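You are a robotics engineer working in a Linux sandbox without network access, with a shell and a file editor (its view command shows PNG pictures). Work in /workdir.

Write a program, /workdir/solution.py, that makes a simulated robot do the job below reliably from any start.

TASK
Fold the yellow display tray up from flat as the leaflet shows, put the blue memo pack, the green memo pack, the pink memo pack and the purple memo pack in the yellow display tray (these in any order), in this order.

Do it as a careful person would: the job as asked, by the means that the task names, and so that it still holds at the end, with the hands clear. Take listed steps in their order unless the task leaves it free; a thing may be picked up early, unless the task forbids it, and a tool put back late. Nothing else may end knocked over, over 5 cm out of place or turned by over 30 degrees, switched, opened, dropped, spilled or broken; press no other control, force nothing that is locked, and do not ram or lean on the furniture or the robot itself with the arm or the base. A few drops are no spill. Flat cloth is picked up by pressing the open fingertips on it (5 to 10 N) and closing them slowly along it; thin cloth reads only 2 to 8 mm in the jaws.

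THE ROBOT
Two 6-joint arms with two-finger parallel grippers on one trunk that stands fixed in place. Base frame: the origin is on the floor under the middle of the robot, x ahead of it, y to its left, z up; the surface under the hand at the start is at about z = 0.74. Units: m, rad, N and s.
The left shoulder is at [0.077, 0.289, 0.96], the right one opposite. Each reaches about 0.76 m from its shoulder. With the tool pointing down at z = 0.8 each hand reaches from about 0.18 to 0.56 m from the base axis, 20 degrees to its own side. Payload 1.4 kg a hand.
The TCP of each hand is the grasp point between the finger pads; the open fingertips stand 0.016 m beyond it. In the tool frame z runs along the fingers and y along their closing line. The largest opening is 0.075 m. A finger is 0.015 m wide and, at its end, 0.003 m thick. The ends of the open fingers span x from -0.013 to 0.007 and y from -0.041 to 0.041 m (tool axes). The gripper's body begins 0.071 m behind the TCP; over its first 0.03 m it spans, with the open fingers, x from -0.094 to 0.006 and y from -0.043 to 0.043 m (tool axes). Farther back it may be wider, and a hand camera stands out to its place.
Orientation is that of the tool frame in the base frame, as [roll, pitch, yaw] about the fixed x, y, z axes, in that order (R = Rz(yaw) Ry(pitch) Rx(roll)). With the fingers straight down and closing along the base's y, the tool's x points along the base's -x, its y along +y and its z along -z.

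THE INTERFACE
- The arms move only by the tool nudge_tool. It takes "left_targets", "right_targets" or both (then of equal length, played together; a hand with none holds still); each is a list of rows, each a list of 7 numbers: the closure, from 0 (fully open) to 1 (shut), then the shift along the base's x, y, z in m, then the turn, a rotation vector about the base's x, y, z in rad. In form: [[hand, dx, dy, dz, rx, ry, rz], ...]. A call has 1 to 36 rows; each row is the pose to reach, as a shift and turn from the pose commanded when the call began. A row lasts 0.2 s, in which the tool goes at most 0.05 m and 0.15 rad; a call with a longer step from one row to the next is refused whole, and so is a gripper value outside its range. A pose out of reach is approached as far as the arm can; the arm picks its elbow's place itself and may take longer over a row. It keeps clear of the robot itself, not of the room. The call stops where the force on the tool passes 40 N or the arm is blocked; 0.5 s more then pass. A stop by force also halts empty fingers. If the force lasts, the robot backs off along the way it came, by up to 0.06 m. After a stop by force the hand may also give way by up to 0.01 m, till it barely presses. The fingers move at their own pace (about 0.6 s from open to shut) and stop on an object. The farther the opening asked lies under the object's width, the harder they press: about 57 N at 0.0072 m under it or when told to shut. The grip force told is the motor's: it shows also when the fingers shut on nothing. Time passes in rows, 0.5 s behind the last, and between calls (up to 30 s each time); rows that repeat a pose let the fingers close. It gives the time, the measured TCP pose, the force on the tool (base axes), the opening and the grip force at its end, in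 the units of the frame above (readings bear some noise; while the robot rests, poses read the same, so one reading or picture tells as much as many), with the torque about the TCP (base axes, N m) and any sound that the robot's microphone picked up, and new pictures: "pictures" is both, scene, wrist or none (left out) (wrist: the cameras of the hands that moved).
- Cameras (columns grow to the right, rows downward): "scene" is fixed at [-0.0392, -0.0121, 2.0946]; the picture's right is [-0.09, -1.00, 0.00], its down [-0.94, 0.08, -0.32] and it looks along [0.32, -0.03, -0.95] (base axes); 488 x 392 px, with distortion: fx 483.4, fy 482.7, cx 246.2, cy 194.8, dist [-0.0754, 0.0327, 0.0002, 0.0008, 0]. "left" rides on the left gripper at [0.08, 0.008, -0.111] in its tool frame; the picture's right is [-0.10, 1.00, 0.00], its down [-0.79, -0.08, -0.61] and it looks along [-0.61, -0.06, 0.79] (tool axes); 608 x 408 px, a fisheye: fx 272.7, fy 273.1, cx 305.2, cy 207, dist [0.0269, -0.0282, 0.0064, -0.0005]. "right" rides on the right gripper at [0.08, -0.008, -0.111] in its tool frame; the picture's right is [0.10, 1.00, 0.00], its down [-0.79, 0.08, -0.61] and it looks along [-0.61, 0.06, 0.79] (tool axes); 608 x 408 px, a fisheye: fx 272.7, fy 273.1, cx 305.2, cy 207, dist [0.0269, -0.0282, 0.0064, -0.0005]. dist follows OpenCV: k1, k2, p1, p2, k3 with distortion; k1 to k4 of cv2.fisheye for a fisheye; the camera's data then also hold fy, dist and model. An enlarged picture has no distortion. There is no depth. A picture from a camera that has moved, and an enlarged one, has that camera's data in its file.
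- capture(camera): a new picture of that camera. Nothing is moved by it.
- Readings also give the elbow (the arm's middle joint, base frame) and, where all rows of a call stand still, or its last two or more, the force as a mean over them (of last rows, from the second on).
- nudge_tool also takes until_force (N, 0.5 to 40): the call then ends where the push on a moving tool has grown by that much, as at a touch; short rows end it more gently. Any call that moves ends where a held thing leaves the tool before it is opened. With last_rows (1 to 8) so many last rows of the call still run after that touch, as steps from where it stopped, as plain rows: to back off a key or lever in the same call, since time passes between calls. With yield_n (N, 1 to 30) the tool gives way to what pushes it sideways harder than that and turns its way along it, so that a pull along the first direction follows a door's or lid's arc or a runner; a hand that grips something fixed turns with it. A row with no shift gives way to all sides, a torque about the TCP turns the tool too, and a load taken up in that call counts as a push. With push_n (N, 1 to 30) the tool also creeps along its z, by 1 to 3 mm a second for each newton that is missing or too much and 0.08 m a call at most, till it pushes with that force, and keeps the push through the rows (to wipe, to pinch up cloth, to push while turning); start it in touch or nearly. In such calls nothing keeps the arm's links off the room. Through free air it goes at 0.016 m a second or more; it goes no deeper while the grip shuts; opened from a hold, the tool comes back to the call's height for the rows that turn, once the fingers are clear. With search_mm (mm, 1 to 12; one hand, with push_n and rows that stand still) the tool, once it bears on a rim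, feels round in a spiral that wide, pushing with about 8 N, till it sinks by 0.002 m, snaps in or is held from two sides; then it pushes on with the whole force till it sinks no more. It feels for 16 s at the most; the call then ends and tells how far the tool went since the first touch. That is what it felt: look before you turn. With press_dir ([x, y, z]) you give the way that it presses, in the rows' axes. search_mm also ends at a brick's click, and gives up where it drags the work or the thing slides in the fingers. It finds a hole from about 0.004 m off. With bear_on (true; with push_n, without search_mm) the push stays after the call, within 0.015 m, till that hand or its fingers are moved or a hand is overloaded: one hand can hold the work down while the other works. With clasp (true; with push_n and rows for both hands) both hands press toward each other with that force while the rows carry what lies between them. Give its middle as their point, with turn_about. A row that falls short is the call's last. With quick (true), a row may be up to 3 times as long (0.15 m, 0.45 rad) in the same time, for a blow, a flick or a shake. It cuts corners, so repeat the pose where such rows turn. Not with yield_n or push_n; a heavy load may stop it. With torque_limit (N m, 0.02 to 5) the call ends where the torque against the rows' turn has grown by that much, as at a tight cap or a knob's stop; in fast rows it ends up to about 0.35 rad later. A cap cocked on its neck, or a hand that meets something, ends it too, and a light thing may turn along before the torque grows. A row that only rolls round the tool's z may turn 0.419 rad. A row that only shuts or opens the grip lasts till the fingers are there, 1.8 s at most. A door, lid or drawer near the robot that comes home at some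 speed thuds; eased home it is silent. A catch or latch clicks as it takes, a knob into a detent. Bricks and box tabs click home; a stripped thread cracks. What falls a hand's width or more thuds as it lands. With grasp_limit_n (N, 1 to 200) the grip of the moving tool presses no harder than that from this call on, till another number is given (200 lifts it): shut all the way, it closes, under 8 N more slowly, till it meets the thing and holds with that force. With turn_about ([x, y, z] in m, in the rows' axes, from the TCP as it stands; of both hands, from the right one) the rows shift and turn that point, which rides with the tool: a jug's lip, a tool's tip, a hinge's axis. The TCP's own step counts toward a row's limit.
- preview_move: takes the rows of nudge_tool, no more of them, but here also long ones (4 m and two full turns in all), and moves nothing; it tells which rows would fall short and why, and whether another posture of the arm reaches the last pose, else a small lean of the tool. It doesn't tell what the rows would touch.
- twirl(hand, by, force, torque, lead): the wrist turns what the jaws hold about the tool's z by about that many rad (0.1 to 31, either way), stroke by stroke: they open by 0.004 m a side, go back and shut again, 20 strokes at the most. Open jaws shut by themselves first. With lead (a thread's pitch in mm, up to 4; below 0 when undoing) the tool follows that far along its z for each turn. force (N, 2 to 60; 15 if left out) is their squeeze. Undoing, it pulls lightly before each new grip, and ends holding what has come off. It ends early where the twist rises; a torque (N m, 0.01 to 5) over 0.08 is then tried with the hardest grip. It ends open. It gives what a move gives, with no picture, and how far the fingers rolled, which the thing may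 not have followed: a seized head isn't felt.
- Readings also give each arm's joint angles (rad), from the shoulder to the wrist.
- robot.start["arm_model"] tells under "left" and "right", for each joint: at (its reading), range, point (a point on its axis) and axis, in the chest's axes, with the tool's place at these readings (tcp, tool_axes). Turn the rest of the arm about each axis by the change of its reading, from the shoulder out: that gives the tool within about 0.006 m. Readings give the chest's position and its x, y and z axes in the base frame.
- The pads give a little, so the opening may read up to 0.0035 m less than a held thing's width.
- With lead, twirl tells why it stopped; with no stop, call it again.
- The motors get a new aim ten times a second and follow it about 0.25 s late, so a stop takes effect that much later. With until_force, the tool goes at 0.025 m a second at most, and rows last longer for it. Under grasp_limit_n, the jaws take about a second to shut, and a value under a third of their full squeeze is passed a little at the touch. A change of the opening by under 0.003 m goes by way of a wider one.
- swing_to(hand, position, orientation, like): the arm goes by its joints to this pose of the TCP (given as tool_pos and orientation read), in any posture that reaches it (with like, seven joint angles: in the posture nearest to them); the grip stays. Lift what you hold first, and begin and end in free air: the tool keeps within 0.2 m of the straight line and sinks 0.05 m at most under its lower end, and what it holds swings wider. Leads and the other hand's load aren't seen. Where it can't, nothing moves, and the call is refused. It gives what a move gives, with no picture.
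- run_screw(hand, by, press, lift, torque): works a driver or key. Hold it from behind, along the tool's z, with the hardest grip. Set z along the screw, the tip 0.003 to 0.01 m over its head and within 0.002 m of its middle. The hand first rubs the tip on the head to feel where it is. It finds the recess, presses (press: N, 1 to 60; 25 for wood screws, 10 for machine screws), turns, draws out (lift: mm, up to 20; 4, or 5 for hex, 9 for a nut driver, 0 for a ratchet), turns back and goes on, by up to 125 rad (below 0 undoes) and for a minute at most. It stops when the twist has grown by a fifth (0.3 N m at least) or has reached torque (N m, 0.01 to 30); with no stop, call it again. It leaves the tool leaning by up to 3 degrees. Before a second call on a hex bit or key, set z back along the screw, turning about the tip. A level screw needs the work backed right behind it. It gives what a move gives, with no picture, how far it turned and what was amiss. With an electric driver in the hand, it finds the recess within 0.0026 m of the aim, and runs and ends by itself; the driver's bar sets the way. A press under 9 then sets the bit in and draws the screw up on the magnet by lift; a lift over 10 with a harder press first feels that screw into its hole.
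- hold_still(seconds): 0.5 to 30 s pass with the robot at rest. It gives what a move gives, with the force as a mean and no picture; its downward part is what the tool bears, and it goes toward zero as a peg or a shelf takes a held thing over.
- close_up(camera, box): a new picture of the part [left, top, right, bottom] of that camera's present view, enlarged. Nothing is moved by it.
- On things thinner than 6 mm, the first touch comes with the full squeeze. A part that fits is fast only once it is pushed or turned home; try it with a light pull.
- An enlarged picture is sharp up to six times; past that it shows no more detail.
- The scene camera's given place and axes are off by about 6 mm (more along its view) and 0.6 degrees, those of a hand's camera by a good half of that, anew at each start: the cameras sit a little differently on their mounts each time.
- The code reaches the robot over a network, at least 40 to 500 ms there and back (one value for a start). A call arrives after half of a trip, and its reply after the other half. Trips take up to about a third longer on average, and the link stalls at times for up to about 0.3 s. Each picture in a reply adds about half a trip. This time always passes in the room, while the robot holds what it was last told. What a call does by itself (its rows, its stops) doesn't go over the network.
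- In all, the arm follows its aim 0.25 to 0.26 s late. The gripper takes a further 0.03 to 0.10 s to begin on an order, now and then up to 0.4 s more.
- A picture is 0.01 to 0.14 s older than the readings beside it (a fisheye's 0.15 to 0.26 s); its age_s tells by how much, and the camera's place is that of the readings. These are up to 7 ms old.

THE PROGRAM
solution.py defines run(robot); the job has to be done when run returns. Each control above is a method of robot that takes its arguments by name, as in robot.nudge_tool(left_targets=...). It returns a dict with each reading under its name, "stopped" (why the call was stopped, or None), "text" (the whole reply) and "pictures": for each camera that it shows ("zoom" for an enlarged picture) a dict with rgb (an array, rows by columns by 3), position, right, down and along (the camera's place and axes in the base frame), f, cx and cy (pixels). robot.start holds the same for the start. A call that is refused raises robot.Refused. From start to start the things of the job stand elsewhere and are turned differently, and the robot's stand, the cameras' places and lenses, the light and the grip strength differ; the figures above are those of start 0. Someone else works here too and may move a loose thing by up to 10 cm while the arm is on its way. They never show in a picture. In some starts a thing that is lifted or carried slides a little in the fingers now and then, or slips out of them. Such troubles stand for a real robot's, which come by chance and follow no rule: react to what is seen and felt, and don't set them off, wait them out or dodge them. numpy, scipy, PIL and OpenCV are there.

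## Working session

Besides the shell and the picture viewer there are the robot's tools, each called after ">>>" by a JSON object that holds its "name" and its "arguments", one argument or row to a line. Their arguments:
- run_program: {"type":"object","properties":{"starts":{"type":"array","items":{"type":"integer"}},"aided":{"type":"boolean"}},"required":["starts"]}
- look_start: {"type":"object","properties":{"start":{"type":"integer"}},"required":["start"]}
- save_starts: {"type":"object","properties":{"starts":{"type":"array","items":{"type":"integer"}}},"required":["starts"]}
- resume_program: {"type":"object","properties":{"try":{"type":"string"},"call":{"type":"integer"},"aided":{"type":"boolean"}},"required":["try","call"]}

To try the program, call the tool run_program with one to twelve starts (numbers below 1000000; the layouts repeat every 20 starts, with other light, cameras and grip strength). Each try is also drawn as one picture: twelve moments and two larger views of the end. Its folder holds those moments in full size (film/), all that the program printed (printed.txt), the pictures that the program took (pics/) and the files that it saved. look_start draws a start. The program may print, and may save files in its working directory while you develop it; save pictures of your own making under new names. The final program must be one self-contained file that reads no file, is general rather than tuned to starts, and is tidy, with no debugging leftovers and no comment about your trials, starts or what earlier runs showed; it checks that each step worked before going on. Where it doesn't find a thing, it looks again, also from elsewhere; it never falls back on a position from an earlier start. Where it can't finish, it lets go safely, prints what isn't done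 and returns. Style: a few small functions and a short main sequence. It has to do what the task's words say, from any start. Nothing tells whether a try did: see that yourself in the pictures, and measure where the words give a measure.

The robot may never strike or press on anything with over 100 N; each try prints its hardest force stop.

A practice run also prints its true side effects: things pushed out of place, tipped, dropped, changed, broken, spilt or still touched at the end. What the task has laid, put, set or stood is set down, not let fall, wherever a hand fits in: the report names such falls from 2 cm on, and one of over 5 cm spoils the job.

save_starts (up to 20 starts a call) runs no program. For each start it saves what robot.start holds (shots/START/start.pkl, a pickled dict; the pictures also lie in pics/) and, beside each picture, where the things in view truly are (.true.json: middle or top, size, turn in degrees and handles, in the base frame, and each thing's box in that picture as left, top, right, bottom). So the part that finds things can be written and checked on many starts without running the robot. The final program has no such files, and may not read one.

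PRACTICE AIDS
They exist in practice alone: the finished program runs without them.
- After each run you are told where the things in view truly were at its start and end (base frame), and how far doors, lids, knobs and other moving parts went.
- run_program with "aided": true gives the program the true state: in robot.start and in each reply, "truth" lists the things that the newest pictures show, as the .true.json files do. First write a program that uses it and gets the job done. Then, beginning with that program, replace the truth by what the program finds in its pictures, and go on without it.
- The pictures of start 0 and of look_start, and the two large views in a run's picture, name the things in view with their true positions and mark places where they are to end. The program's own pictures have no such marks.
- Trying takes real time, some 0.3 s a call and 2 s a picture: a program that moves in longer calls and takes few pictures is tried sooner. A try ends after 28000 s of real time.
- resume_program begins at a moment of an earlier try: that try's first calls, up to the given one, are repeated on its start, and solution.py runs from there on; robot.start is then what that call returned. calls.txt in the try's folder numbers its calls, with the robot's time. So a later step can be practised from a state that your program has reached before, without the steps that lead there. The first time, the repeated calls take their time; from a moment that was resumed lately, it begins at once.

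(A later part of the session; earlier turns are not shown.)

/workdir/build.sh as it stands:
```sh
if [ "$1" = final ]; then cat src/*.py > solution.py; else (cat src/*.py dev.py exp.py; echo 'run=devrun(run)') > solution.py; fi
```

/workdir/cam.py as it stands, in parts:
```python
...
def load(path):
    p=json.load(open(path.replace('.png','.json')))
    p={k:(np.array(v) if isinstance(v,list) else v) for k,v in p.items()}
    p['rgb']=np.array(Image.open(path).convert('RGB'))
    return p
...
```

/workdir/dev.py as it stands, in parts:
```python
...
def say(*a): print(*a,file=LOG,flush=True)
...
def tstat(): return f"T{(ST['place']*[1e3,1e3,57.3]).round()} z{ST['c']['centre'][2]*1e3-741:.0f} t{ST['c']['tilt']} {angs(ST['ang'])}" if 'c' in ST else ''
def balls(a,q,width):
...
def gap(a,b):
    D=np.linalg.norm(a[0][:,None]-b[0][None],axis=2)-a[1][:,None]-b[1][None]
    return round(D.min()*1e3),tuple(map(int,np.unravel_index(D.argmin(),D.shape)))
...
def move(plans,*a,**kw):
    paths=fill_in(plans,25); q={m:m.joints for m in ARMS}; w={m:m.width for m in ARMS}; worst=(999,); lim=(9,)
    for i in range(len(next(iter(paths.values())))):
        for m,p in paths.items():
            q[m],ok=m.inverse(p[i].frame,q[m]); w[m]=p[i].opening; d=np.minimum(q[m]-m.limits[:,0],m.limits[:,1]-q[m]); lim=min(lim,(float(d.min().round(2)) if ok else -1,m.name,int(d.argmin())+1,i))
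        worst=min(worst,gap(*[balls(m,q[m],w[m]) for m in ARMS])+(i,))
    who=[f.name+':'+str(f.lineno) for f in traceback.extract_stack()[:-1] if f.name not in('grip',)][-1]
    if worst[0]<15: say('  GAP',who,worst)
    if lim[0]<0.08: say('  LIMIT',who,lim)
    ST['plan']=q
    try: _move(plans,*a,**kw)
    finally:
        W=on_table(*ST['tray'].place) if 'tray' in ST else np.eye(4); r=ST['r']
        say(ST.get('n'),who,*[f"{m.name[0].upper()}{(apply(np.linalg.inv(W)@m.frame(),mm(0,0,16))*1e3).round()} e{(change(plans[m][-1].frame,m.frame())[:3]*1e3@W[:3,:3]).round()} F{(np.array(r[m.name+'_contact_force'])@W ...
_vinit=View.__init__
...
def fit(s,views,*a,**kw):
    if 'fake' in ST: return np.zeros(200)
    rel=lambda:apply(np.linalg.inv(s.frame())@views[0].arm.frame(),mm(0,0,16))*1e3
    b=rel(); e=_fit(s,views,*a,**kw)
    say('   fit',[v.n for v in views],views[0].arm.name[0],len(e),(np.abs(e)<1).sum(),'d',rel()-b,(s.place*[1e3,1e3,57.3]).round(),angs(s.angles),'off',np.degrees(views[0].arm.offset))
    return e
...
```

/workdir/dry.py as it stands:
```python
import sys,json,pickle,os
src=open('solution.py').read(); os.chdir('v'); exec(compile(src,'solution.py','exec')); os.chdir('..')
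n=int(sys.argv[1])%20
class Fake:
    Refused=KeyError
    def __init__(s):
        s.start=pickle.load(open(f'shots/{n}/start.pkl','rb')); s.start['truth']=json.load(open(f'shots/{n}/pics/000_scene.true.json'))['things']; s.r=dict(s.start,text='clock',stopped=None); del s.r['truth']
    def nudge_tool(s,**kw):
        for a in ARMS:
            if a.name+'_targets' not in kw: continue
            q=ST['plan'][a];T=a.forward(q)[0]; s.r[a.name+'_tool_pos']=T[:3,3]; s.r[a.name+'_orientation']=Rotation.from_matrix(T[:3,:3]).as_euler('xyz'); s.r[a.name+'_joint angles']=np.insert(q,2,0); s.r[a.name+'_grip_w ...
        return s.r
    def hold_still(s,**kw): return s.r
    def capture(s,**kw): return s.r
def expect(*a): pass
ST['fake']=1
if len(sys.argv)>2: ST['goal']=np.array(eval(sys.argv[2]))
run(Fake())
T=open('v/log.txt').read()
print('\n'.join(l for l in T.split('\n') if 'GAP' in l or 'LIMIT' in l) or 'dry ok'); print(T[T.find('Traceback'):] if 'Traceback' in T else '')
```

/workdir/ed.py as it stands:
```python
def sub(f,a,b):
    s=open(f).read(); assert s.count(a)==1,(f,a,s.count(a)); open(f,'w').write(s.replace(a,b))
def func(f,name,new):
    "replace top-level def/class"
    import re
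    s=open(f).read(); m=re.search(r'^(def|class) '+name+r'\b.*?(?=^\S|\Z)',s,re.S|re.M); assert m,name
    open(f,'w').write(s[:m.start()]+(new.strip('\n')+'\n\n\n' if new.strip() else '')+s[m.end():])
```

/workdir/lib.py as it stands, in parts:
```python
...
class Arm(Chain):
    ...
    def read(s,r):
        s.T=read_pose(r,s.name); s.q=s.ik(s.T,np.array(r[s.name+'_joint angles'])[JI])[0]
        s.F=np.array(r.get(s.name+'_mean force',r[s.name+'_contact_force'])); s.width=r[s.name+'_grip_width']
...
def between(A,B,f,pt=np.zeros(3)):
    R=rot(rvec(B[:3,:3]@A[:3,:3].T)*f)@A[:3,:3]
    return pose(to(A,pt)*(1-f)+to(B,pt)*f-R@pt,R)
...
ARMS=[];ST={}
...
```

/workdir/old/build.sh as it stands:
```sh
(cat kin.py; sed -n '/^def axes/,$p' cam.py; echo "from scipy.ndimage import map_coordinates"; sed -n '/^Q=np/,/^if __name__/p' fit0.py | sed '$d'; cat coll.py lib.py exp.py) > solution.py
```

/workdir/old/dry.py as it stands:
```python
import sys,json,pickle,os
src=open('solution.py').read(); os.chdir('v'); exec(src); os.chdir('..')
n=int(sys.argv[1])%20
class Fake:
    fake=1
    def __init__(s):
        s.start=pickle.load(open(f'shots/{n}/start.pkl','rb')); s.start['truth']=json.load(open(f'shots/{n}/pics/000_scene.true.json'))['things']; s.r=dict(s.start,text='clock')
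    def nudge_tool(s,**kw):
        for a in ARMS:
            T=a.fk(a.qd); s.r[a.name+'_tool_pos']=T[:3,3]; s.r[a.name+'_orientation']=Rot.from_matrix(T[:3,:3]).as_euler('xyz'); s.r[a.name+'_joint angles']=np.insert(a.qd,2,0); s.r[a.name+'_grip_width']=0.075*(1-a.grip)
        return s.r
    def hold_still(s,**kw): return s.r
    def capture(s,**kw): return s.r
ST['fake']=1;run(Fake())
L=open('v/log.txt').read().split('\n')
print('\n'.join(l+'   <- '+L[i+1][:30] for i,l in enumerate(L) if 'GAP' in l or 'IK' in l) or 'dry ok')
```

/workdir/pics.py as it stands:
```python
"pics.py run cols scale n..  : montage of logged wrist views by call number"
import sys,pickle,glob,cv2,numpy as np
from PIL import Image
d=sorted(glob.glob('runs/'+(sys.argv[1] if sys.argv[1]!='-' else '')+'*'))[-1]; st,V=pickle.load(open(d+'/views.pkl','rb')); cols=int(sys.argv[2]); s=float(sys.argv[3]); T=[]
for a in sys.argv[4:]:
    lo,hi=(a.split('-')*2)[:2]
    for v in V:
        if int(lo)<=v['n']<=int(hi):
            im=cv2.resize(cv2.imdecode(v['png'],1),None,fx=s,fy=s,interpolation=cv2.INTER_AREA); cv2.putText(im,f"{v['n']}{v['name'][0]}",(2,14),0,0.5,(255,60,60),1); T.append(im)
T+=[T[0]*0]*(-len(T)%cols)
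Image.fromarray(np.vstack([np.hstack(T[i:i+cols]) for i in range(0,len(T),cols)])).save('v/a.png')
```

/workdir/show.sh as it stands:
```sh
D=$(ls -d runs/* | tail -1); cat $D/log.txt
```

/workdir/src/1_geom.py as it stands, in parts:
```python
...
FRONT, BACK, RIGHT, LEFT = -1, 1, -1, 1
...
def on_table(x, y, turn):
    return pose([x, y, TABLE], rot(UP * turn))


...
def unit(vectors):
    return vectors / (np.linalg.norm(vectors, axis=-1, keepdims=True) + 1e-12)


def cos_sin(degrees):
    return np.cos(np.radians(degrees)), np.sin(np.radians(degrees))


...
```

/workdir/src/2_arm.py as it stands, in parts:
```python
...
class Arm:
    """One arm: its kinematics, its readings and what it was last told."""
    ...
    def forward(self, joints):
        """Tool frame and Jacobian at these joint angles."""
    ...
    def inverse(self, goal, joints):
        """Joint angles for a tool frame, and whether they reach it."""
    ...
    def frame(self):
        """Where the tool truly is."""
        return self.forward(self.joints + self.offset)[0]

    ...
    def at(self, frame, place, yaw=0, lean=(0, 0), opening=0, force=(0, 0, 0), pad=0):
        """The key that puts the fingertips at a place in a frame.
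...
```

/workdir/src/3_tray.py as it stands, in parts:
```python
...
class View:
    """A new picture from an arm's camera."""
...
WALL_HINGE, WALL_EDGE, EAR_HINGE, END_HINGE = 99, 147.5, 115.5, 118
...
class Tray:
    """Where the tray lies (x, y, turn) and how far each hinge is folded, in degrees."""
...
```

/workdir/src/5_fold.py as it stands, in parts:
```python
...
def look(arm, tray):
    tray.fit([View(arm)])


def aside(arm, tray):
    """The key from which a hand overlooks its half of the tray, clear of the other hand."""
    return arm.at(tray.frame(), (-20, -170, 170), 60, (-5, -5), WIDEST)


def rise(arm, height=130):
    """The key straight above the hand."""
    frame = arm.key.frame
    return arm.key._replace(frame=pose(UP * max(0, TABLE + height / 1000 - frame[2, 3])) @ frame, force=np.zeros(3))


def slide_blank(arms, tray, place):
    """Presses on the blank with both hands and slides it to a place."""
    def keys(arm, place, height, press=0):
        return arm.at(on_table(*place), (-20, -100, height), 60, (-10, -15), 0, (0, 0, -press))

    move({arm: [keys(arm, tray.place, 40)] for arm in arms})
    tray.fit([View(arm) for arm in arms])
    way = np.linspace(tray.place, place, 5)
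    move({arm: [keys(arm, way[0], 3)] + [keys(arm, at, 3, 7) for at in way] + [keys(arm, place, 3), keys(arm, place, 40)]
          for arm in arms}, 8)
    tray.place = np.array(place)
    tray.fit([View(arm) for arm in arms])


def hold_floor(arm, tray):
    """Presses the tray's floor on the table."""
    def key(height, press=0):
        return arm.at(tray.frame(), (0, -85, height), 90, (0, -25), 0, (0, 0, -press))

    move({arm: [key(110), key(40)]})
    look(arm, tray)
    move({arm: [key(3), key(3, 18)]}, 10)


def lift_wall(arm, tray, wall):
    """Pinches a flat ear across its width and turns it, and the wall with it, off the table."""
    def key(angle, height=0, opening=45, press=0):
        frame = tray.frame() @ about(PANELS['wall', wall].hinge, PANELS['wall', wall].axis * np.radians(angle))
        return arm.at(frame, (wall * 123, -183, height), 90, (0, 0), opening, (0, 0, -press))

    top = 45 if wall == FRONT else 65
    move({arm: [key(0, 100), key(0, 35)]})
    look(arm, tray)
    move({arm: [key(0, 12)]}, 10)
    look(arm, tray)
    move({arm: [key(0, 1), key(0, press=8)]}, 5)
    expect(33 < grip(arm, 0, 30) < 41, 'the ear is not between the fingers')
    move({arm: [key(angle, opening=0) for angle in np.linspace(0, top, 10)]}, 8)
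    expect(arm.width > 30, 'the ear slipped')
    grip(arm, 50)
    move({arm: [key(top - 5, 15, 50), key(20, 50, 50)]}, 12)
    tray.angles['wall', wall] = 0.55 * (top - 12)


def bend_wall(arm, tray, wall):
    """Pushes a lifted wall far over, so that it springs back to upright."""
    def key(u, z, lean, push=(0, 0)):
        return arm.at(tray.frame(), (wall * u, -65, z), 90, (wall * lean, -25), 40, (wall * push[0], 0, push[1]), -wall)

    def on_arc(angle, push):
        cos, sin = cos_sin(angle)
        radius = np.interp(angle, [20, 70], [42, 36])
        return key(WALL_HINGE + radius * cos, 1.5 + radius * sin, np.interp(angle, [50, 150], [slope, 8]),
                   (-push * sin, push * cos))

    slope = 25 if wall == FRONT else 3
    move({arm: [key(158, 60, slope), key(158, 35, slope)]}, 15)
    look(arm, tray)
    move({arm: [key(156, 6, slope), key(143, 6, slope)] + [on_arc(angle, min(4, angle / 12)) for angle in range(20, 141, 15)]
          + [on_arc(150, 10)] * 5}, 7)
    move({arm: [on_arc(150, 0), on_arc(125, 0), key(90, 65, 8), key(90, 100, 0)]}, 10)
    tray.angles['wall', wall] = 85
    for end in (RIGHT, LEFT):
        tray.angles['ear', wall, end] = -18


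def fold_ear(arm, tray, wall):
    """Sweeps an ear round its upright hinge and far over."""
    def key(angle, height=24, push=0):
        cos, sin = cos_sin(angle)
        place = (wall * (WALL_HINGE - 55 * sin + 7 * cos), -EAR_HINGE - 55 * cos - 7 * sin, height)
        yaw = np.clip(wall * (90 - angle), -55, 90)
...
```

>>> {"name": "run_program", "arguments": {
  "starts": [16],
  "aided": true
}}

```text
start 16: the program ran to its end; ended at 71 s after 39 calls; force stops 0; side effects: display is still touched; picture: runs/020_start16/film.png
truly, at the start (base frame, m): yellow display tray middle [0.447, 0.046, 0.741], turned -110.0 degrees; blue memo pack middle [0.389, 0.402, 0.754], turned 148.0 degrees; yellow display tray inside top [0.451, 0.045, 0.743], turned -110.0 degrees; green memo pack middle [0.572, 0.364, 0.754], turned 176.0 degrees; pink memo pack middle [0.42, -0.288, 0.754], turned 175.0 degrees; purple memo pack middle [0.597, -0.352, 0.754], turned 61.0 degrees; yellow display tray left front ear middle [0.387, 0.238, 0.741], turned to 0.0 degrees (shut 90.0, open 0.0); yellow display tray front wall middle [0.331, 0.088, 0.741], turned to 0.0 degrees (shut 90.0, open 0.0); yellow display tray right front ear middle [0.278, -0.063, 0.741], turned to 0.0 degrees (shut 90.0, open 0.0); yellow display tray right inner wall middle [0.38, -0.139, 0.741], turned to 0.0 degrees (shut 90.0, open 0.0); yellow display tray right wall top middle [0.389, -0.113, 0.741], turned to 0.0 degrees (shut 90.0, open 0.0); yellow display tray right outer wall middle [0.398, -0.088, 0.741], turned to 0.0 degrees (shut 90.0, open 0.0); yellow display tray left outer wall middle [0.495, 0.181, 0.741], turned to 0.0 degrees (shut 90.0, open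 0.0); yellow display tray left wall top middle [0.505, 0.206, 0.741], turned to 0.0 degrees (shut 90.0, open 0.0); yellow display tray left inner wall middle [0.514, 0.232, 0.741], turned to 0.0 degrees (shut 90.0, open 0.0); yellow display tray right back ear middle [0.507, -0.145, 0.741], turned to 0.0 degrees (shut 90.0, open 0.0)
truly, at the end (base frame, m): yellow display tray middle [0.44, 0.031, 0.741], turned -89.0 degrees; blue memo pack middle [0.389, 0.402, 0.754], turned 148.0 degrees; yellow display tray inside top [0.444, 0.031, 0.743], turned -89.0 degrees; green memo pack middle [0.572, 0.364, 0.754], turned 176.0 degrees; pink memo pack middle [0.42, -0.288, 0.754], turned 175.0 degrees; purple memo pack middle [0.597, -0.352, 0.754], turned 61.0 degrees; yellow display tray right back ear middle [0.565, -0.126, 0.742], turned to 0.1 degrees (shut 90.0, open 0.0); yellow display tray left outer wall middle [0.437, 0.174, 0.742], turned to 0.6 degrees (shut 90.0, open 0.0); yellow display tray left wall top middle [0.436, 0.201, 0.742], turned to -0.0 degrees (shut 90.0, open 0.0); yellow display tray right wall top middle [0.443, -0.139, 0.742], turned to -0.1 degrees (shut 90.0, open 0.0); yellow display tray right inner wall middle [0.444, -0.165, 0.742], turned to 0.1 degrees (shut 90.0, open 0.0); yellow display tray left inner wall middle [0.436, 0.228, 0.742], turned to -0.0 degrees (shut 90.0, open 0.0); yellow display tray right outer wall middle [0.443, -0.111, 0.742], turned to 0.0 degrees (shut 90.0, open 0.0); yellow display tray left front ear middle [0.316, 0.189, 0.749], turned to 0.0 degrees (shut 90.0, open 0.0); yellow display tray left back ear middle [0.558, 0.194, 0.742], turned to 0.5 degrees (shut 90.0, open 0.0); yellow display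 tray front wall middle [0.318, 0.029, 0.749], turned to 18.8 degrees (shut 90.0, open 0.0)
truly, parts that move: yellow display tray left front ear turns from 90 (shut) to 0 (open) degrees: 0 at the start, 0 to 0.1 on the way, 0 at the end; yellow display tray front wall turns from 90 (shut) to 0 (open) degrees: 0 at the start, 0 to 43.6 on the way, 18.8 at the end; yellow display tray right front ear turns from 90 (shut) to 0 (open) degrees: 0 at the start, -0.3 to 0.6 on the way, 0.4 at the end; yellow display tray right inner wall turns from 90 (shut) to 0 (open) degrees: 0 at the start, 0 to 0.1 on the way, 0.1 at the end; yellow display tray right wall top turns from 90 (shut) to 0 (open) degrees: 0 at the start, -0.1 to 0 on the way, -0.1 at the end; yellow display tray right outer wall turns from 90 (shut) to 0 (open) degrees: 0 at the start, 0 to 0.1 on the way, 0 at the end; yellow display tray left outer wall turns from 90 (shut) to 0 (open) degrees: 0 at the start, 0 to 0.6 on the way, 0.6 at the end; yellow display tray left wall top turns from 90 (shut) to 0 (open) degrees: 0 at the start, 0 to 0 on the way, -0 at the end
EXC
```

```bash
cd /workdir && sh show.sh
```

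```text
1 survey:640 L[-21. 171. 170.] e[-1.  1. -0.] F[-6. -1.  0.] w75.0 R[ -20. -169.  171.] e[0. 1. 1.] F[1. 0. 2.] w75.0 T[447.  46. -20.] z0 t0 
   fit [2, 3] l 534 527 d [-3.8 -1.1 -3.7] [449.  55. -20.]  off [-0.1  0.5  0.2  0.7  2.4 -0.2]
5 slide_blank:419 L[-21.  98.  39.] e[-1. -1. -1.] F[1. 1. 1.] w0.0 R[ -20. -103.   38.] e[ 0. -3. -2.] F[ 1. -1.  1.] w0.0 T[447.  46. -20.] z0 t0 
   fit [6, 7] l 400 397 d [2.2 2.7 0.9] [446.  58. -19.]  off [-0.7  0.5  0.   1.8  2.6  0.1]
8 slide_blank:422 L[-117.   51.   39.] e[ 0.  5. -1.] F[-0.  1. -3.] w0.0 R[ -51. -145.   38.] e[ 1. -2. -2.] F[ 1. -0. -2.] w0.0 T[405.  38. -12.] z0 t0 
   fit [9, 10] l 369 363 d [-49.8 -20.5  -2. ] [400.  51.  -9.]  off [-0.3  0.4  0.6  1.6  3.   1.7]
11 survey:640 L[-21. 172. 171.] e[-1.  2.  1.] F[-4.  0. -1.] w75.0 R[ -21. -169.  170.] e[-1.  1.  0.] F[-4. -3. -1.] w74.9 T[405.  38. -12.] z0 t0 
   fit [12, 13] l 486 478 d [-3.4 -1.6  1.2] [404.  48. -10.]  off [-0.2  0.2  0.5  1.5  2.2  1.7]
15 hold_floor:433 L[-2. 84. 39.] e[-2. -1. -1.] F[-0.  1.  2.] w0.0 T[405.  38. -12.] z0 t0 
   fit [16] l 159 158 d [1.1 1.  0.4] [404.  49. -10.]  off [-0.2  0.1  0.5  1.3  2.8  1.7]
17 hold_floor:435 L[-5. 87. -1.] e[-5.  2. -4.] F[ 1.  0. 20.] w0.0 T[405.  38. -12.] z0 t0 
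18 lift_wall:445 R[-124. -182.   36.] e[-1.  1.  1.] F[ 1. -0.  1.] w45.0 T[405.  38. -12.] z0 t0 
   fit [19] r 181 177 d [ 3.4 -4.  -0.4] [401.  51. -10.]  off [ 0.6 -0.3  0.6 -1.7 -1.7 -2.6]
20 lift_wall:447 R[-123. -183.   14.] e[ 0. -0.  2.] F[1. 0. 2.] w45.0 T[405.  38. -12.] z0 t0 
   fit [21] r 176 174 d [ 1.8 -0.2  0. ] [401.  51. -10.]  off [ 0.5 -0.2  0.6 -1.8 -1.4 -2.6]
22 lift_wall:449 R[-124. -185.    0.] e[-1. -2.  0.] F[ 2.  0. 13.] w45.0 T[405.  38. -12.] z0 t0 
23 lift_wall:450 R[-120. -184.    0.] e[ 3. -1.  0.] F[-2. -5.  9.] w37.1 T[405.  38. -12.] z0 t0 
24 lift_wall:451 R[-116. -186.   18.] e[ 1. -3.  1.] F[-5. -4.  2.] w37.1 T[405.  38. -12.] z0 t0 fw=44
25 lift_wall:453 R[-119. -184.   22.] e[-2. -1.  5.] F[-3. -3.  2.] w50.1 T[405.  38. -12.] z0 t0 fw=17
26 lift_wall:454 R[-106. -184.   55.] e[-1. -1. -0.] F[ 4.  3. -0.] w50.2 T[405.  38. -12.] z0 t0 fw=17
27 bend_wall:470 R[-141.  -67.   43.] e[-1. -1. -1.] F[ 1. -0.  2.] w40.6 T[405.  38. -12.] z0 t0 fw=17
   fit [28] r 176 172 d [-3.4 -2.4 -2.8] [402.  50. -10.] fw=17 off [ 0.7 -0.   0.8 -1.7 -1.9 -2.6]
29 bend_wall:472 R[-73. -95.   3.] e[-23. -28. -18.] F[-10.  -4.   7.] w41.0 T[439.  31.   1.] z0 t0 fw=11
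30 bend_wall:474 R[-71. -65.  99.] e[-1.  0. -1.] F[-0.  1. -2.] w40.6 T[439.  31.   1.] z0 t0 fw=19
31 survey:640 R[ -20. -170.  171.] e[-0. -0.  1.] F[-4. -3. -1.] w74.7 T[439.  31.   1.] z0 t0 fw=19
   fit [32] r 164 126 d [-25.1  19.4 -15.3] [393.  39.  -2.] fw=78 rfe=-18 lfe=-18 off [-0.   2.   1.7 -2.1 -4.9  1.7]
34 lift_wall:445 R[ 122. -184.   34.] e[-1. -1. -1.] F[1. 1. 2.] w44.6 T[439.  31.   1.] z0 t0 fw=19
   fit [35] r 55 28 d [6.5 2.4 7.1] [394.  47.  -5.] fw=82 rfe=-18 lfe=-18 off [-0.1  1.   1.5 -0.6 -7.1 -0.3]
36 lift_wall:447 R[ 122. -183.   12.] e[-1.  0.  0.] F[ 1. -0.  1.] w44.6 T[439.  31.   1.] z0 t0 fw=19
   fit [37] r 104 73 d [-31.  -11.    3.9] [400.  43.  -3.] fw=81 rfe=-18 lfe=-18 off [ 0.1  0.7  1.9  3.2 -5.8  0.6]
38 lift_wall:449 R[ 115. -184.  -11.] e[ -8.  -1. -11.] F[-6. -1.  7.] w44.6 T[439.  31.   1.] z0 t0 fw=19
39 lift_wall:450 R[ 120. -181.  -10.] e[ -3.   1. -10.] F[-1. -0.  1.] w0.0 T[440.  31.   1.] z0 t0 fw=19
Traceback (most recent call last):
  File "solution.py", line 631, in run
    try: f(Spy(robot))
         ~^^^^^^^^^^^^
  File "solution.py", line 646, in run
    lift_wall(R,tray,wall); bend_wall(R,tray,wall); survey(R)
    ~~~~~~~~~^^^^^^^^^^^^^
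  File "solution.py", line 450, in lift_wall
    expect(33 < grip(arm, 0, 30) < 41, 'the ear is not between the fingers')
    ~~~~~~^^^^^^^^^^^^^^^^^^^^^^^^^^^^^^^^^^^^^^^^^^^^^^^^^^^^^^^^^^^^^^^^^^
  File "solution.py", line 396, in expect
    raise Trouble(complaint)
<run_path>.Trouble: the ear is not between the fingers
```

```bash
cd /workdir && cp exp.py exp_fold.py && python3 - <<'E'
from ed import *
sub('dev.py','''for m in plans],tstat())''','''for m in plans],*[f"({m.name[0]}{(np.array(r[m.name+'_tool_pos'])*1e3).round()[:2]} {np.round(r[m.name+'_contact_force'])})" for m in ARMS if m not in plans and m.key.force.any()],tstat())''')
E
cat > exp.py <<'E'
def run(robot):
    L,R=arms=Arm(robot,LEFT),Arm(robot,RIGHT); tray=Tray(); tray.place=ST['place']
    move({a:[rise(a),aside(a,tray)] for a in arms}); tray.fit([View(a) for a in arms])
    move({L:[L.at(tray.frame(),(0,-300,200))]})
    d=-50
    for yaw,lean,w in((90,(0,0),0),(90,(0,0),50),(90,(0,-25),0),(90,(0,-25),50),(90,(0,-10),50),(90,(0,10),50),(0,(0,-15),0),(0,(-15,0),50)):
        k=lambda u,z,f=0,fu=0:R.at(tray.frame(),(u,-20,z),yaw,lean,w,(fu,0,-f))
        say('=====',yaw,lean,w)
        move({R:[k(0,30)]}); tray.place=ST['place']+[0,0.01,0];look(R,tray)
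        move({R:[k(0,3),k(0,3,12)]},8)
        move({R:[k(d/2,3,12)]},5)
        move({R:[k(d,3,12)]},5)
        move({R:[k(d,3,3),k(d,30)]},8)
        d=-50 if ST['place'][0]>0.425 else 50; tray.place=ST['place']+[0,0.01,0]
E
sh build.sh; python3 dry.py 16
```

```text
  LIMIT run:639 (-1, 'left', 3, 6)
  LIMIT run:644 (-1, 'right', 3, 8)
  LIMIT run:645 (-1, 'right', 4, 0)
  LIMIT run:646 (-1, 'right', 4, 0)
  LIMIT run:647 (-1, 'right', 2, 0)
  LIMIT run:648 (-1, 'right', 2, 0)
  LIMIT run:644 (-1, 'right', 2, 0)
  LIMIT run:645 (-1, 'right', 3, 0)
  LIMIT run:646 (-1, 'right', 4, 0)
  LIMIT run:644 (-1, 'right', 3, 1)
  LIMIT run:645 (-1, 'right', 3, 1)
  LIMIT run:646 (-1, 'right', 4, 0)
  LIMIT run:647 (-1, 'right', 3, 0)
  LIMIT run:648 (-1, 'right', 4, 0)
  LIMIT run:644 (-1, 'right', 3, 8)
```

>>> {"name": "run_program", "arguments": {
  "starts": [16],
  "aided": true
}}

```text
start 16: the program ran to its end; ended at 20 s after 9 calls; force stops 0; side effects: none; picture: runs/021_start16/film.png
truly, at the start (base frame, m): yellow display tray middle [0.447, 0.046, 0.741], turned -110.0 degrees; blue memo pack middle [0.389, 0.402, 0.754], turned 148.0 degrees; yellow display tray inside top [0.451, 0.045, 0.743], turned -110.0 degrees; green memo pack middle [0.572, 0.364, 0.754], turned 176.0 degrees; pink memo pack middle [0.42, -0.288, 0.754], turned 175.0 degrees; purple memo pack middle [0.597, -0.352, 0.754], turned 61.0 degrees; yellow display tray left front ear middle [0.387, 0.238, 0.741], turned to 0.0 degrees (shut 90.0, open 0.0); yellow display tray front wall middle [0.331, 0.088, 0.741], turned to 0.0 degrees (shut 90.0, open 0.0); yellow display tray right front ear middle [0.278, -0.063, 0.741], turned to 0.0 degrees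 (shut 90.0, open 0.0); yellow display tray right inner wall middle [0.38, -0.139, 0.741], turned to 0.0 degrees (shut 90.0, open 0.0); yellow display tray right wall top middle [0.389, -0.113, 0.741], turned to 0.0 degrees (shut 90.0, open 0.0); yellow display tray right outer wall middle [0.398, -0.088, 0.741], turned to 0.0 degrees (shut 90.0, open 0.0); yellow display tray left outer wall middle [0.495, 0.181, 0.741], turned to 0.0 degrees (shut 90.0, open 0.0); yellow display tray left wall top middle [0.505, 0.206, 0.741], turned to 0.0 degrees (shut 90.0, open 0.0); yellow display tray left inner wall middle [0.514, 0.232, 0.741], turned to 0.0 degrees (shut 90.0, open 0.0); yellow display tray right back ear middle [0.507, -0.145, 0.741], turned to 0.0 degrees (shut 90.0, open 0.0)
truly, at the end (base frame, m): yellow display tray middle [0.447, 0.047, 0.741], turned -110.0 degrees; blue memo pack middle [0.389, 0.402, 0.754], turned 148.0 degrees; yellow display tray inside top [0.451, 0.045, 0.743], turned -110.0 degrees; green memo pack middle [0.572, 0.364, 0.754], turned 176.0 degrees; pink memo pack middle [0.42, -0.288, 0.754], turned 175.0 degrees; purple memo pack middle [0.597, -0.352, 0.754], turned 61.0 degrees; yellow display tray right outer wall middle [0.398, -0.087, 0.742], turned to 0.0 degrees (shut 90.0, open 0.0); yellow display tray front wall middle [0.331, 0.088, 0.742], turned to 0.0 degrees (shut 90.0, open 0.0); yellow display tray right wall top middle [0.389, -0.113, 0.742], turned to -0.0 degrees (shut 90.0, open 0.0); yellow display tray back wall middle [0.563, 0.005, 0.742], turned to 0.0 degrees (shut 90.0, open 0.0); yellow display tray right inner wall middle [0.38, -0.138, 0.742], turned to -0.0 degrees (shut 90.0, open 0.0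); yellow display tray right front ear middle [0.278, -0.062, 0.742], turned to 0.0 degrees (shut 90.0, open 0.0); yellow display tray right back ear middle [0.507, -0.145, 0.742], turned to 0.0 degrees (shut 90.0, open 0.0); yellow display tray left outer wall middle [0.495, 0.181, 0.742], turned to 0.0 degrees (shut 90.0, open 0.0); yellow display tray left wall top middle [0.504, 0.206, 0.742], turned to -0.0 degrees (shut 90.0, open 0.0); yellow display tray left inner wall middle [0.514, 0.232, 0.742], turned to -0.0 degrees (shut 90.0, open 0.0)
truly, parts that move: yellow display tray left front ear turns from 90 (shut) to 0 (open) degrees: 0 at the start, 0 to 0 on the way, 0 at the end; yellow display tray front wall turns from 90 (shut) to 0 (open) degrees: 0 at the start, 0 to 0 on the way, 0 at the end; yellow display tray right front ear turns from 90 (shut) to 0 (open) degrees: 0 at the start, 0 to 0 on the way, 0 at the end; yellow display tray right inner wall turns from 90 (shut) to 0 (open) degrees: 0 at the start, 0 to 0 on the way, -0 at the end; yellow display tray right wall top turns from 90 (shut) to 0 (open) degrees: 0 at the start, 0 to 0 on the way, -0 at the end; yellow display tray right outer wall turns from 90 (shut) to 0 (open) degrees: 0 at the start, 0 to 0 on the way, 0 at the end; yellow display tray left outer wall turns from 90 (shut) to 0 (open) degrees: 0 at the start, 0 to 0 on the way, 0 at the end; yellow display tray left wall top turns from 90 (shut) to 0 (open) degrees: 0 at the start, 0 to 0 on the way, -0 at the end
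EXC
```

```bash
cd /workdir && sh show.sh | grep -v fit | awk '/====/{n=0;print;next}{n++; if(n>1&&n<5)print}' | cut -d' ' -f2-
```

```text
 LIMIT run:639 (-1, 'left', 3, 6)
run:639 L[ 34. 316. 172.] e[ 29.  14. -29.] F[3. 1. 1.] w0.0 T[447.  46. -20.] z0 t0 
90 (0, 0) 0
run:644 R[ -7. -25.  43.] e[-7. -6. 13.] F[1. 3. 0.] w0.0 T[447.  46. -20.] z0 t0 
 LIMIT run:645 (-1, 'right', 4, 0)
run:645 R[-11. -41.   4.] e[-11. -21.   1.] F[-2. -6. 18.] w0.0 T[447.  47. -20.] z0 t0 
```

```bash
cd /workdir && sed -i 's/(0,-300,200))/(-60,-300,150))/; s/>0.425/>0.345/; s/+\[0,0.01,0\]//g' exp.py; sh build.sh; python3 dry.py 1
```

```text
dry ok
```

>>> {"name": "run_program", "arguments": {
  "starts": [1],
  "aided": true
}}

```text
start 1: the program ran to its end; ended at 108 s after 52 calls; force stops 0; side effects: none; picture: runs/022_start1/film.png
truly, at the start (base frame, m): yellow display tray middle [0.358, -0.041, 0.741], turned -86.0 degrees; blue memo pack middle [0.297, 0.305, 0.754], turned 113.0 degrees; yellow display tray inside top [0.362, -0.04, 0.743], turned -86.0 degrees; green memo pack middle [0.547, 0.327, 0.754], turned 66.0 degrees; pink memo pack middle [0.316, -0.339, 0.754], turned 38.0 degrees; purple memo pack middle [0.487, -0.34, 0.754], turned -24.0 degrees; yellow display tray left outer wall middle [0.347, 0.101, 0.741], turned to 0.0 degrees (shut 90.0, open 0.0); yellow display tray left wall top middle [0.345, 0.129, 0.741], turned to 0.0 degrees (shut 90.0, open 0.0); yellow display tray left inner wall middle [0.343, 0.155, 0.741], turned to 0.0 degrees (shut 90.0, open 0.0); yellow display tray left front ear middle [0.224, 0.109, 0.741], turned to 0.0 degrees (shut 90.0, open 0.0); yellow display tray left back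 ear middle [0.467, 0.128, 0.741], turned to 0.0 degrees (shut 90.0, open 0.0); yellow display tray front wall middle [0.235, -0.05, 0.741], turned to 0.0 degrees (shut 90.0, open 0.0); yellow display tray back wall middle [0.481, -0.031, 0.741], turned to 0.0 degrees (shut 90.0, open 0.0); yellow display tray right outer wall middle [0.369, -0.183, 0.741], turned to 0.0 degrees (shut 90.0, open 0.0); yellow display tray right wall top middle [0.371, -0.21, 0.741], turned to 0.0 degrees (shut 90.0, open 0.0); yellow display tray right front ear middle [0.249, -0.21, 0.741], turned to 0.0 degrees (shut 90.0, open 0.0)
truly, at the end (base frame, m): yellow display tray middle [0.34, -0.034, 0.741], turned -87.0 degrees; blue memo pack middle [0.297, 0.305, 0.754], turned 113.0 degrees; yellow display tray inside top [0.344, -0.034, 0.743], turned -87.0 degrees; green memo pack middle [0.547, 0.327, 0.754], turned 66.0 degrees; pink memo pack middle [0.316, -0.339, 0.754], turned 38.0 degrees; purple memo pack middle [0.487, -0.34, 0.754], turned -24.0 degrees; yellow display tray front wall middle [0.217, -0.04, 0.742], turned to 0.1 degrees (shut 90.0, open 0.0); yellow display tray right outer wall middle [0.347, -0.176, 0.742], turned to 0.1 degrees (shut 90.0, open 0.0); yellow display tray back wall middle [0.463, -0.028, 0.742], turned to 0.1 degrees (shut 90.0, open 0.0); yellow display tray right wall top middle [0.348, -0.204, 0.742], turned to -0.0 degrees (shut 90.0, open 0.0); yellow display tray left outer wall middle [0.333, 0.108, 0.742], turned to 0.1 degrees (shut 90.0, open 0.0); yellow display tray right front ear middle [0.226, -0.2, 0.742], turned to 0.1 degrees (shut 90.0, open 0.0); yellow display tray right inner wall middle [0.349, -0.231, 0.742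], turned to -0.0 degrees (shut 90.0, open 0.0); yellow display tray left inner wall middle [0.33, 0.162, 0.742], turned to -0.0 degrees (shut 90.0, open 0.0); yellow display tray left wall top middle [0.331, 0.136, 0.742], turned to -0.0 degrees (shut 90.0, open 0.0); yellow display tray right back ear middle [0.469, -0.188, 0.742], turned to 0.1 degrees (shut 90.0, open 0.0)
truly, parts that move: yellow display tray left outer wall turns from 90 (shut) to 0 (open) degrees: 0 at the start, 0 to 0.2 on the way, 0.1 at the end; yellow display tray left wall top turns from 90 (shut) to 0 (open) degrees: 0 at the start, 0 to 0 on the way, -0 at the end; yellow display tray left inner wall turns from 90 (shut) to 0 (open) degrees: 0 at the start, 0 to 0 on the way, -0 at the end; yellow display tray left front ear turns from 90 (shut) to 0 (open) degrees: 0 at the start, 0 to 0 on the way, 0 at the end; yellow display tray left back ear turns from 90 (shut) to 0 (open) degrees: 0 at the start, 0 to 0 on the way, 0 at the end; yellow display tray front wall turns from 90 (shut) to 0 (open) degrees: 0 at the start, 0 to 0.1 on the way, 0.1 at the end; yellow display tray back wall turns from 90 (shut) to 0 (open) degrees: 0 at the start, 0 to 0.1 on the way, 0.1 at the end; yellow display tray right outer wall turns from 90 (shut) to 0 (open) degrees: 0 at the start, 0 to 0.1 on the way, 0.1 at the end
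```

```bash
cd /workdir && sh show.sh | grep -v fit | awk '/====/{n=0;print;next}{n++; if(n>1&&n<5)print}' | cut -d' ' -f2-
```

```text
run:639 L[-60. 301. 150.] e[-0.  0.  0.] F[ 3. -2.  0.] w0.0 T[358. -41.   4.] z0 t0 
90 (0, 0) 0
run:645 R[ -3. -22.   2.] e[-3. -1. -1.] F[-1.  1. 16.] w0.0 T[358. -41.   4.] z0 t0 
run:646 R[ -5. -21.   2.] e[19. -1. -1.] F[6. 1. 7.] w0.0 T[358. -41.   4.] z0 t0 
run:647 R[-30. -14.   3.] e[19.  5. -0.] F[7. 1. 7.] w0.0 T[337. -37.   5.] z0 t0 
90 (0, 0) 50
run:645 R[ -3. -23.   2.] e[-2. -3. -1.] F[ 0.  1. 15.] w49.9 T[331. -38.   5.] z0 t0 
run:646 R[ -1. -23.   3.] e[-24.  -2.  -0.] F[-10.   1.  15.] w49.3 T[331. -38.   5.] z0 t0 
run:647 R[ 23. -25.   3.] e[-26.  -5.   0.] F[-9. -1. 15.] w49.3 T[354. -39.   4.] z0 t0 
90 (0, -25) 0
run:645 R[ -5. -23.   5.] e[-4. -3.  2.] F[-6. -3. 17.] w0.0 T[372. -36.   4.] z0 t0 
run:646 R[ -7. -23.   4.] e[17. -3.  1.] F[ 5. -0.  9.] w0.0 T[372. -36.   4.] z0 t0 
run:647 R[-26. -23.   4.] e[23. -3.  1.] F[7. 0. 6.] w0.0 T[359. -36.   4.] z0 t0 
90 (0, -25) 50
run:645 R[ -3. -22.   5.] e[-3. -2.  2.] F[-6. -3. 18.] w49.9 T[351. -36.   4.] z0 t0 
run:646 R[ -6. -22.   7.] e[18. -2.  4.] F[ 6. -0. 10.] w49.6 T[351. -36.   4.] z0 t0 
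run:647 R[-23. -22.   8.] e[25. -2.  4.] F[ 7. -0.  9.] w49.6 T[338. -36.   3.] z0 t0 
90 (0, -10) 50
run:645 R[ -3. -24.   4.] e[-3. -4.  1.] F[-2. -1. 18.] w49.9 T[320. -36.   3.] z0 t0 
run:646 R[ -2. -24.   7.] e[-25.  -3.   4.] F[-9. -1. 18.] w49.3 T[321. -36.   3.] z0 t0 
run:647 R[  0. -23.  10.] e[-47.  -3.   6.] F[-10.   1.  21.] w49.0 T[321. -36.   3.] z0 t0 
90 (0, 10) 50
run:645 R[ -1. -21.   3.] e[-1. -1.  0.] F[-1.  1. 16.] w49.9 T[362. -36.   3.] z0 t0 
run:646 R[-10. -17.   4.] e[14.  2.  1.] F[ 7.  1. 10.] w49.6 T[356. -34.   4.] z0 t0 
run:647 R[-30. -14.   5.] e[19.  5.  2.] F[ 7.  1. 10.] w49.3 T[338. -32.   3.] z0 t0 
0 (0, -15) 0
run:645 R[ -1. -22.   3.] e[-1. -2. -0.] F[-3. -2. 14.] w0.0 T[334. -32.   3.] z0 t0 
run:646 R[ -0. -22.   3.] e[-24.  -2.   0.] F[-7. -1. 14.] w0.0 T[335. -32.   3.] z0 t0 
run:647 R[  1. -21.   3.] e[-46.  -1.   0.] F[-9. -1. 15.] w0.0 T[335. -32.   3.] z0 t0 
0 (-15, 0) 50
run:645 R[ -4. -21.   4.] e[-3. -1.  1.] F[-4. -2. 16.] w50.2 T[369. -32.   3.] z0 t0 
run:646 R[ -6. -20.   5.] e[18.  0.  1.] F[5. 2. 8.] w49.9 T[369. -32.   3.] z0 t0 
run:647 R[-27. -21.   4.] e[21. -1.  1.] F[7. 2. 6.] w50.2 T[351. -34.   3.] z0 t0 
```

```bash
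cd /workdir
cat > off.py <<'E'
import sys,json,pickle,os
os.system('cat src/*.py dev.py > v/lib.py'); os.chdir('v'); exec(compile(open('lib.py').read(),'v/lib.py','exec')); os.chdir('..')
class Still:
    def __init__(s,n): s.start=pickle.load(open(f'shots/{n}/start.pkl','rb'))
def two(n=0):
    r=Still(n); return Arm(r,LEFT),Arm(r,RIGHT)
def solve(a,k):
    q=a.joints
    for s in(.25,.5,.75,1): q,ok=a.inverse(between(a.frame(),k.frame,s),q)
    return q,(np.minimum(q-a.limits[:,0],a.limits[:,1]-q).min() if ok else -1)
def pair(L,kl,R,kr):
    (a,ma),(b,mb)=solve(L,kl),solve(R,kr); return gap(balls(L,a,kl.opening),balls(R,b,kr.opening))[0],round(float(ma),2),round(float(mb),2)
E
cat > t2.py <<'E'
exec(open('off.py').read())
L,R=two()
for wall in(-1,1):
  for hy,hl in((90,(0,-25)),(90,(0,-40)),(60,(0,-35)),(0,(0,-30)),(30,(0,-35))):
    for hu,hv,pv in((20,20,-20),(20,30,-30),(40,10,-20)):
        o=[]
        for x in(0.32,0.40):
            W=on_table(x,0,0)
            o.append(pair(L,L.at(W,(-wall*hu,-hv,3),hy,hl),R,R.at(W,(wall*66,pv,20),90,(wall*5,-28),25,pad=-wall)))
        print(wall,hy,hl,hu,hv,pv,o)
for x in(0.32,0.36,0.40):
  for pv in(-20,-40,-60):
    print(x,pv,[(l,lv,round(solve(R,R.at(on_table(x,0,0),(155,pv,30),90,(l,lv),25,pad=-1))[1],2)) for l in(-10,0,10,20) for lv in(-28,-40)])
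E
python3 t2.py | sed 's/np.float64//g'
```

```text
-1 90 (0, -25) 20 20 -20 [(-11, 1.07, 0.7), (-11, 1.07, 0.97)]
-1 90 (0, -25) 20 30 -30 [(-5, 1.04, 0.67), (-5, 1.08, 0.94)]
-1 90 (0, -25) 40 10 -20 [(5, 1.18, 0.7), (5, 1.0, 0.97)]
-1 90 (0, -40) 20 20 -20 [(-5, 0.87, 0.7), (-5, 0.94, 0.97)]
-1 90 (0, -40) 20 30 -30 [(1, 0.85, 0.67), (1, 0.93, 0.94)]
-1 90 (0, -40) 40 10 -20 [(9, 0.97, 0.7), (9, 0.94, 0.97)]
-1 60 (0, -35) 20 20 -20 [(22, 1.01, 0.7), (22, 1.01, 0.97)]
-1 60 (0, -35) 20 30 -30 [(29, 0.98, 0.67), (29, 1.0, 0.94)]
-1 60 (0, -35) 40 10 -20 [(33, 1.04, 0.7), (33, 1.01, 0.97)]
-1 0 (0, -30) 20 20 -20 [(28, 1.08, 0.7), (28, 1.07, 0.97)]
-1 0 (0, -30) 20 30 -30 [(46, 1.06, 0.67), (46, 1.06, 0.94)]
-1 0 (0, -30) 40 10 -20 [(19, 1.09, 0.7), (19, 1.01, 0.97)]
-1 30 (0, -35) 20 20 -20 [(28, 1.02, 0.7), (28, 0.99, 0.97)]
-1 30 (0, -35) 20 30 -30 [(40, 1.02, 0.67), (40, 0.99, 0.94)]
-1 30 (0, -35) 40 10 -20 [(41, 1.02, 0.7), (41, 0.99, 0.97)]
1 90 (0, -25) 20 20 -20 [(-11, 0.91, 1.08), (-11, 1.19, 0.82)]
1 90 (0, -25) 20 30 -30 [(-5, 0.88, 1.08), (-5, 1.17, 0.82)]
1 90 (0, -25) 40 10 -20 [(5, 0.88, 1.08), (5, 1.18, 0.82)]
1 90 (0, -40) 20 20 -20 [(-5, 0.71, 1.08), (-5, 0.96, 0.82)]
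1 90 (0, -40) 20 30 -30 [(1, 0.69, 1.08), (1, 0.95, 0.82)]
1 90 (0, -40) 40 10 -20 [(9, 0.66, 1.08), (9, 0.97, 0.82)]
1 60 (0, -35) 20 20 -20 [(-19, 0.84, 1.08), (-19, 1.02, 0.82)]
1 60 (0, -35) 20 30 -30 [(-8, 0.82, 1.08), (-8, 1.02, 0.82)]
1 60 (0, -35) 40 10 -20 [(-21, 0.79, 1.08), (-21, 1.04, 0.82)]
1 0 (0, -30) 20 20 -20 [(-3, 0.91, 1.08), (-3, 1.08, 0.82)]
1 0 (0, -30) 20 30 -30 [(13, 0.88, 1.08), (13, 1.07, 0.82)]
1 0 (0, -30) 40 10 -20 [(-13, 0.85, 1.08), (-13, 1.09, 0.82)]
1 30 (0, -35) 20 20 -20 [(-29, 0.87, 1.08), (-29, 1.01, 0.82)]
1 30 (0, -35) 20 30 -30 [(-14, 0.85, 1.08), (-14, 1.0, 0.82)]
1 30 (0, -35) 40 10 -20 [(-13, 0.82, 1.08), (-13, 1.02, 0.82)]
0.32 -20 [(-10, -28, (1.12)), (-10, -40, (1.02)), (0, -28, (0.92)), (0, -40, (0.92)), (10, -28, (0.58)), (10, -40, (0.78)), (20, -28, (0.1)), (20, -40, (0.36))]
0.32 -40 [(-10, -28, (1.08)), (-10, -40, (1.0)), (0, -28, (0.93)), (0, -40, (0.91)), (10, -28, (0.59)), (10, -40, (0.77)), (20, -28, (0.16)), (20, -40, (0.36))]
0.32 -60 [(-10, -28, (1.04)), (-10, -40, (0.98)), (0, -28, (0.93)), (0, -40, (0.89)), (10, -28, (0.6)), (10, -40, (0.75)), (20, -28, (0.19)), (20, -40, (0.34))]
0.36 -20 [(-10, -28, (1.08)), (-10, -40, (1.0)), (0, -28, (0.76)), (0, -40, (0.91)), (10, -28, (0.32)), (10, -40, (0.58)), (20, -28, -1), (20, -40, -1)]
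0.36 -40 [(-10, -28, (1.04)), (-10, -40, (0.98)), (0, -28, (0.78)), (0, -40, (0.9)), (10, -28, (0.37)), (10, -40, (0.57)), (20, -28, -1), (20, -40, -1)]
0.36 -60 [(-10, -28, (1.0)), (-10, -40, (0.97)), (0, -28, (0.79)), (0, -40, (0.88)), (10, -28, (0.39)), (10, -40, (0.56)), (20, -28, -1), (20, -40, -1)]
0.4 -20 [(-10, -28, (0.95)), (-10, -40, (0.99)), (0, -28, (0.53)), (0, -40, (0.79)), (10, -28, -1), (10, -40, -1), (20, -28, -1), (20, -40, -1)]
0.4 -40 [(-10, -28, (0.97)), (-10, -40, (0.97)), (0, -28, (0.57)), (0, -40, (0.79)), (10, -28, -1), (10, -40, -1), (20, -28, -1), (20, -40, -1)]
0.4 -60 [(-10, -28, (0.97)), (-10, -40, (0.95)), (0, -28, (0.6)), (0, -40, (0.78)), (10, -28, -1), (10, -40, -1), (20, -28, -1), (20, -40, -1)]
```

```bash
cd /workdir && python3 - <<'E'
from ed import *
f='src/5_fold.py'
sub(f,"(0, -85, height), 90, (0, -25)","(0, -45, height), 0, (0, -33)")
sub(f,"key(3), key(3, 18)","key(3), key(3, 20)")
sub(f,"45 if wall == FRONT else 65","50 if wall == FRONT else 72")
func(f,'bend_wall','''
def bend_wall(arm, tray, wall):
    """Pushes a lifted wall far over, so that it springs back to upright."""
    def key(u, z, lean, push=(0, 0), opening=40):
        force = (wall * push[0], 0, push[1])
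        return arm.at(tray.frame(), (wall * u, -40, z), 90, (wall * lean, -28), opening, force, -wall)

    def on_edge(angle, push, preload=0):
        (cos, sin), lean = cos_sin(angle), np.interp(angle, [55, 150], [slope, 5])
        overlap = np.interp(angle, [55, 120], [depth, 14]) * np.array(cos_sin(max(90 - lean, angle)))
        u, z = (WALL_HINGE + 48.5 * cos, 1 + 48.5 * sin) - overlap
        return key(u, z, lean, (-push * sin - preload * cos, push * cos - preload * sin), np.interp(angle, [60, 120], [40, 28]))

    slope = 35 if wall == FRONT else 2
    move({arm: [key(156, 70, slope), key(156, 40, slope)]}, 15)
    look(arm, tray)
    start = tray.angles['wall', wall]
    depth = (48.5 * cos_sin(start)[1] - 3) / cos_sin(slope)[0]
    move({arm: [key(154, 4, slope), on_edge(start, 0), on_edge(start, 1, 4)]}, 7)
    for part in np.split(np.linspace(start, 140, 13)[1:], 4):
        move({arm: [on_edge(angle, 4, np.interp(angle, [50, 90], [4, 0])) for angle in part]}, 7)
    move({arm: [on_edge(150, 10)] * 5}, 7)
    move({arm: [on_edge(150, 0), on_edge(125, 0), key(90, 65, 5), key(90, 100, 0)]}, 10)
    tray.angles['wall', wall] = 85
    for end in (RIGHT, LEFT):
        tray.angles['ear', wall, end] = -18
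''')
func(f,'slide_blank','''
def slide_blank(arms, tray, place):
    """Presses on the blank with both hands and slides it to a place."""
    def key(arm, place, height, press=0):
        return arm.at(on_table(*place), (-20, -100, height), 60, (-10, -15), 0, (0, 0, -press))

    def dragging(arm):
        keys = [key(arm, at, 3, 6) for at in np.linspace(tray.place, place, 5)]
        pull = 2.5 * unit((keys[-1].frame - keys[0].frame)[:3, 3])
        return [key(arm, tray.place, 3), keys[0]] + [k._replace(force=k.force + pull) for k in keys]

    move({arm: [key(arm, tray.place, 40)] for arm in arms})
    tray.fit([View(arm) for arm in arms])
    move({arm: dragging(arm) + [key(arm, place, 3), key(arm, place, 40)] for arm in arms}, 8)
    tray.place = np.array(place)
    tray.fit([View(arm) for arm in arms])
''')
E
cp exp_fold.py exp.py; sh build.sh; python3 dry.py 16;  python3 dry.py 16 '(0.40,0,0)'; python3 dry.py 16 '(0.32,0,0)'
```

```text
dry ok

  LIMIT lift_wall:454 (0.04, 'right', 4, 20)
  LIMIT lift_wall:456 (0.04, 'right', 4, 0)

  LIMIT lift_wall:454 (-1, 'right', 4, 20)
  LIMIT lift_wall:456 (-1, 'right', 4, 0)
  LIMIT lift_wall:457 (0.06, 'right', 4, 0)
```

```bash
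cd /workdir && sed -i 's/(wall \* 123, -183, height), 90, (0, 0)/(wall * 123, -183, height), 90, (0, -10)/' src/5_fold.py; sh build.sh; python3 dry.py 16;  python3 dry.py 16 '(0.40,0,0)'; python3 dry.py 16 '(0.32,0,0)'
```

```text
  LIMIT lift_wall:454 (-1, 'right', 4, 20)
  LIMIT lift_wall:456 (-1, 'right', 4, 0)

  LIMIT lift_wall:454 (-1, 'right', 4, 20)
  LIMIT lift_wall:456 (-1, 'right', 4, 0)

  LIMIT lift_wall:454 (-1, 'right', 4, 18)
  LIMIT lift_wall:456 (-1, 'right', 4, 0)
  LIMIT lift_wall:457 (-1, 'right', 4, 0)
```

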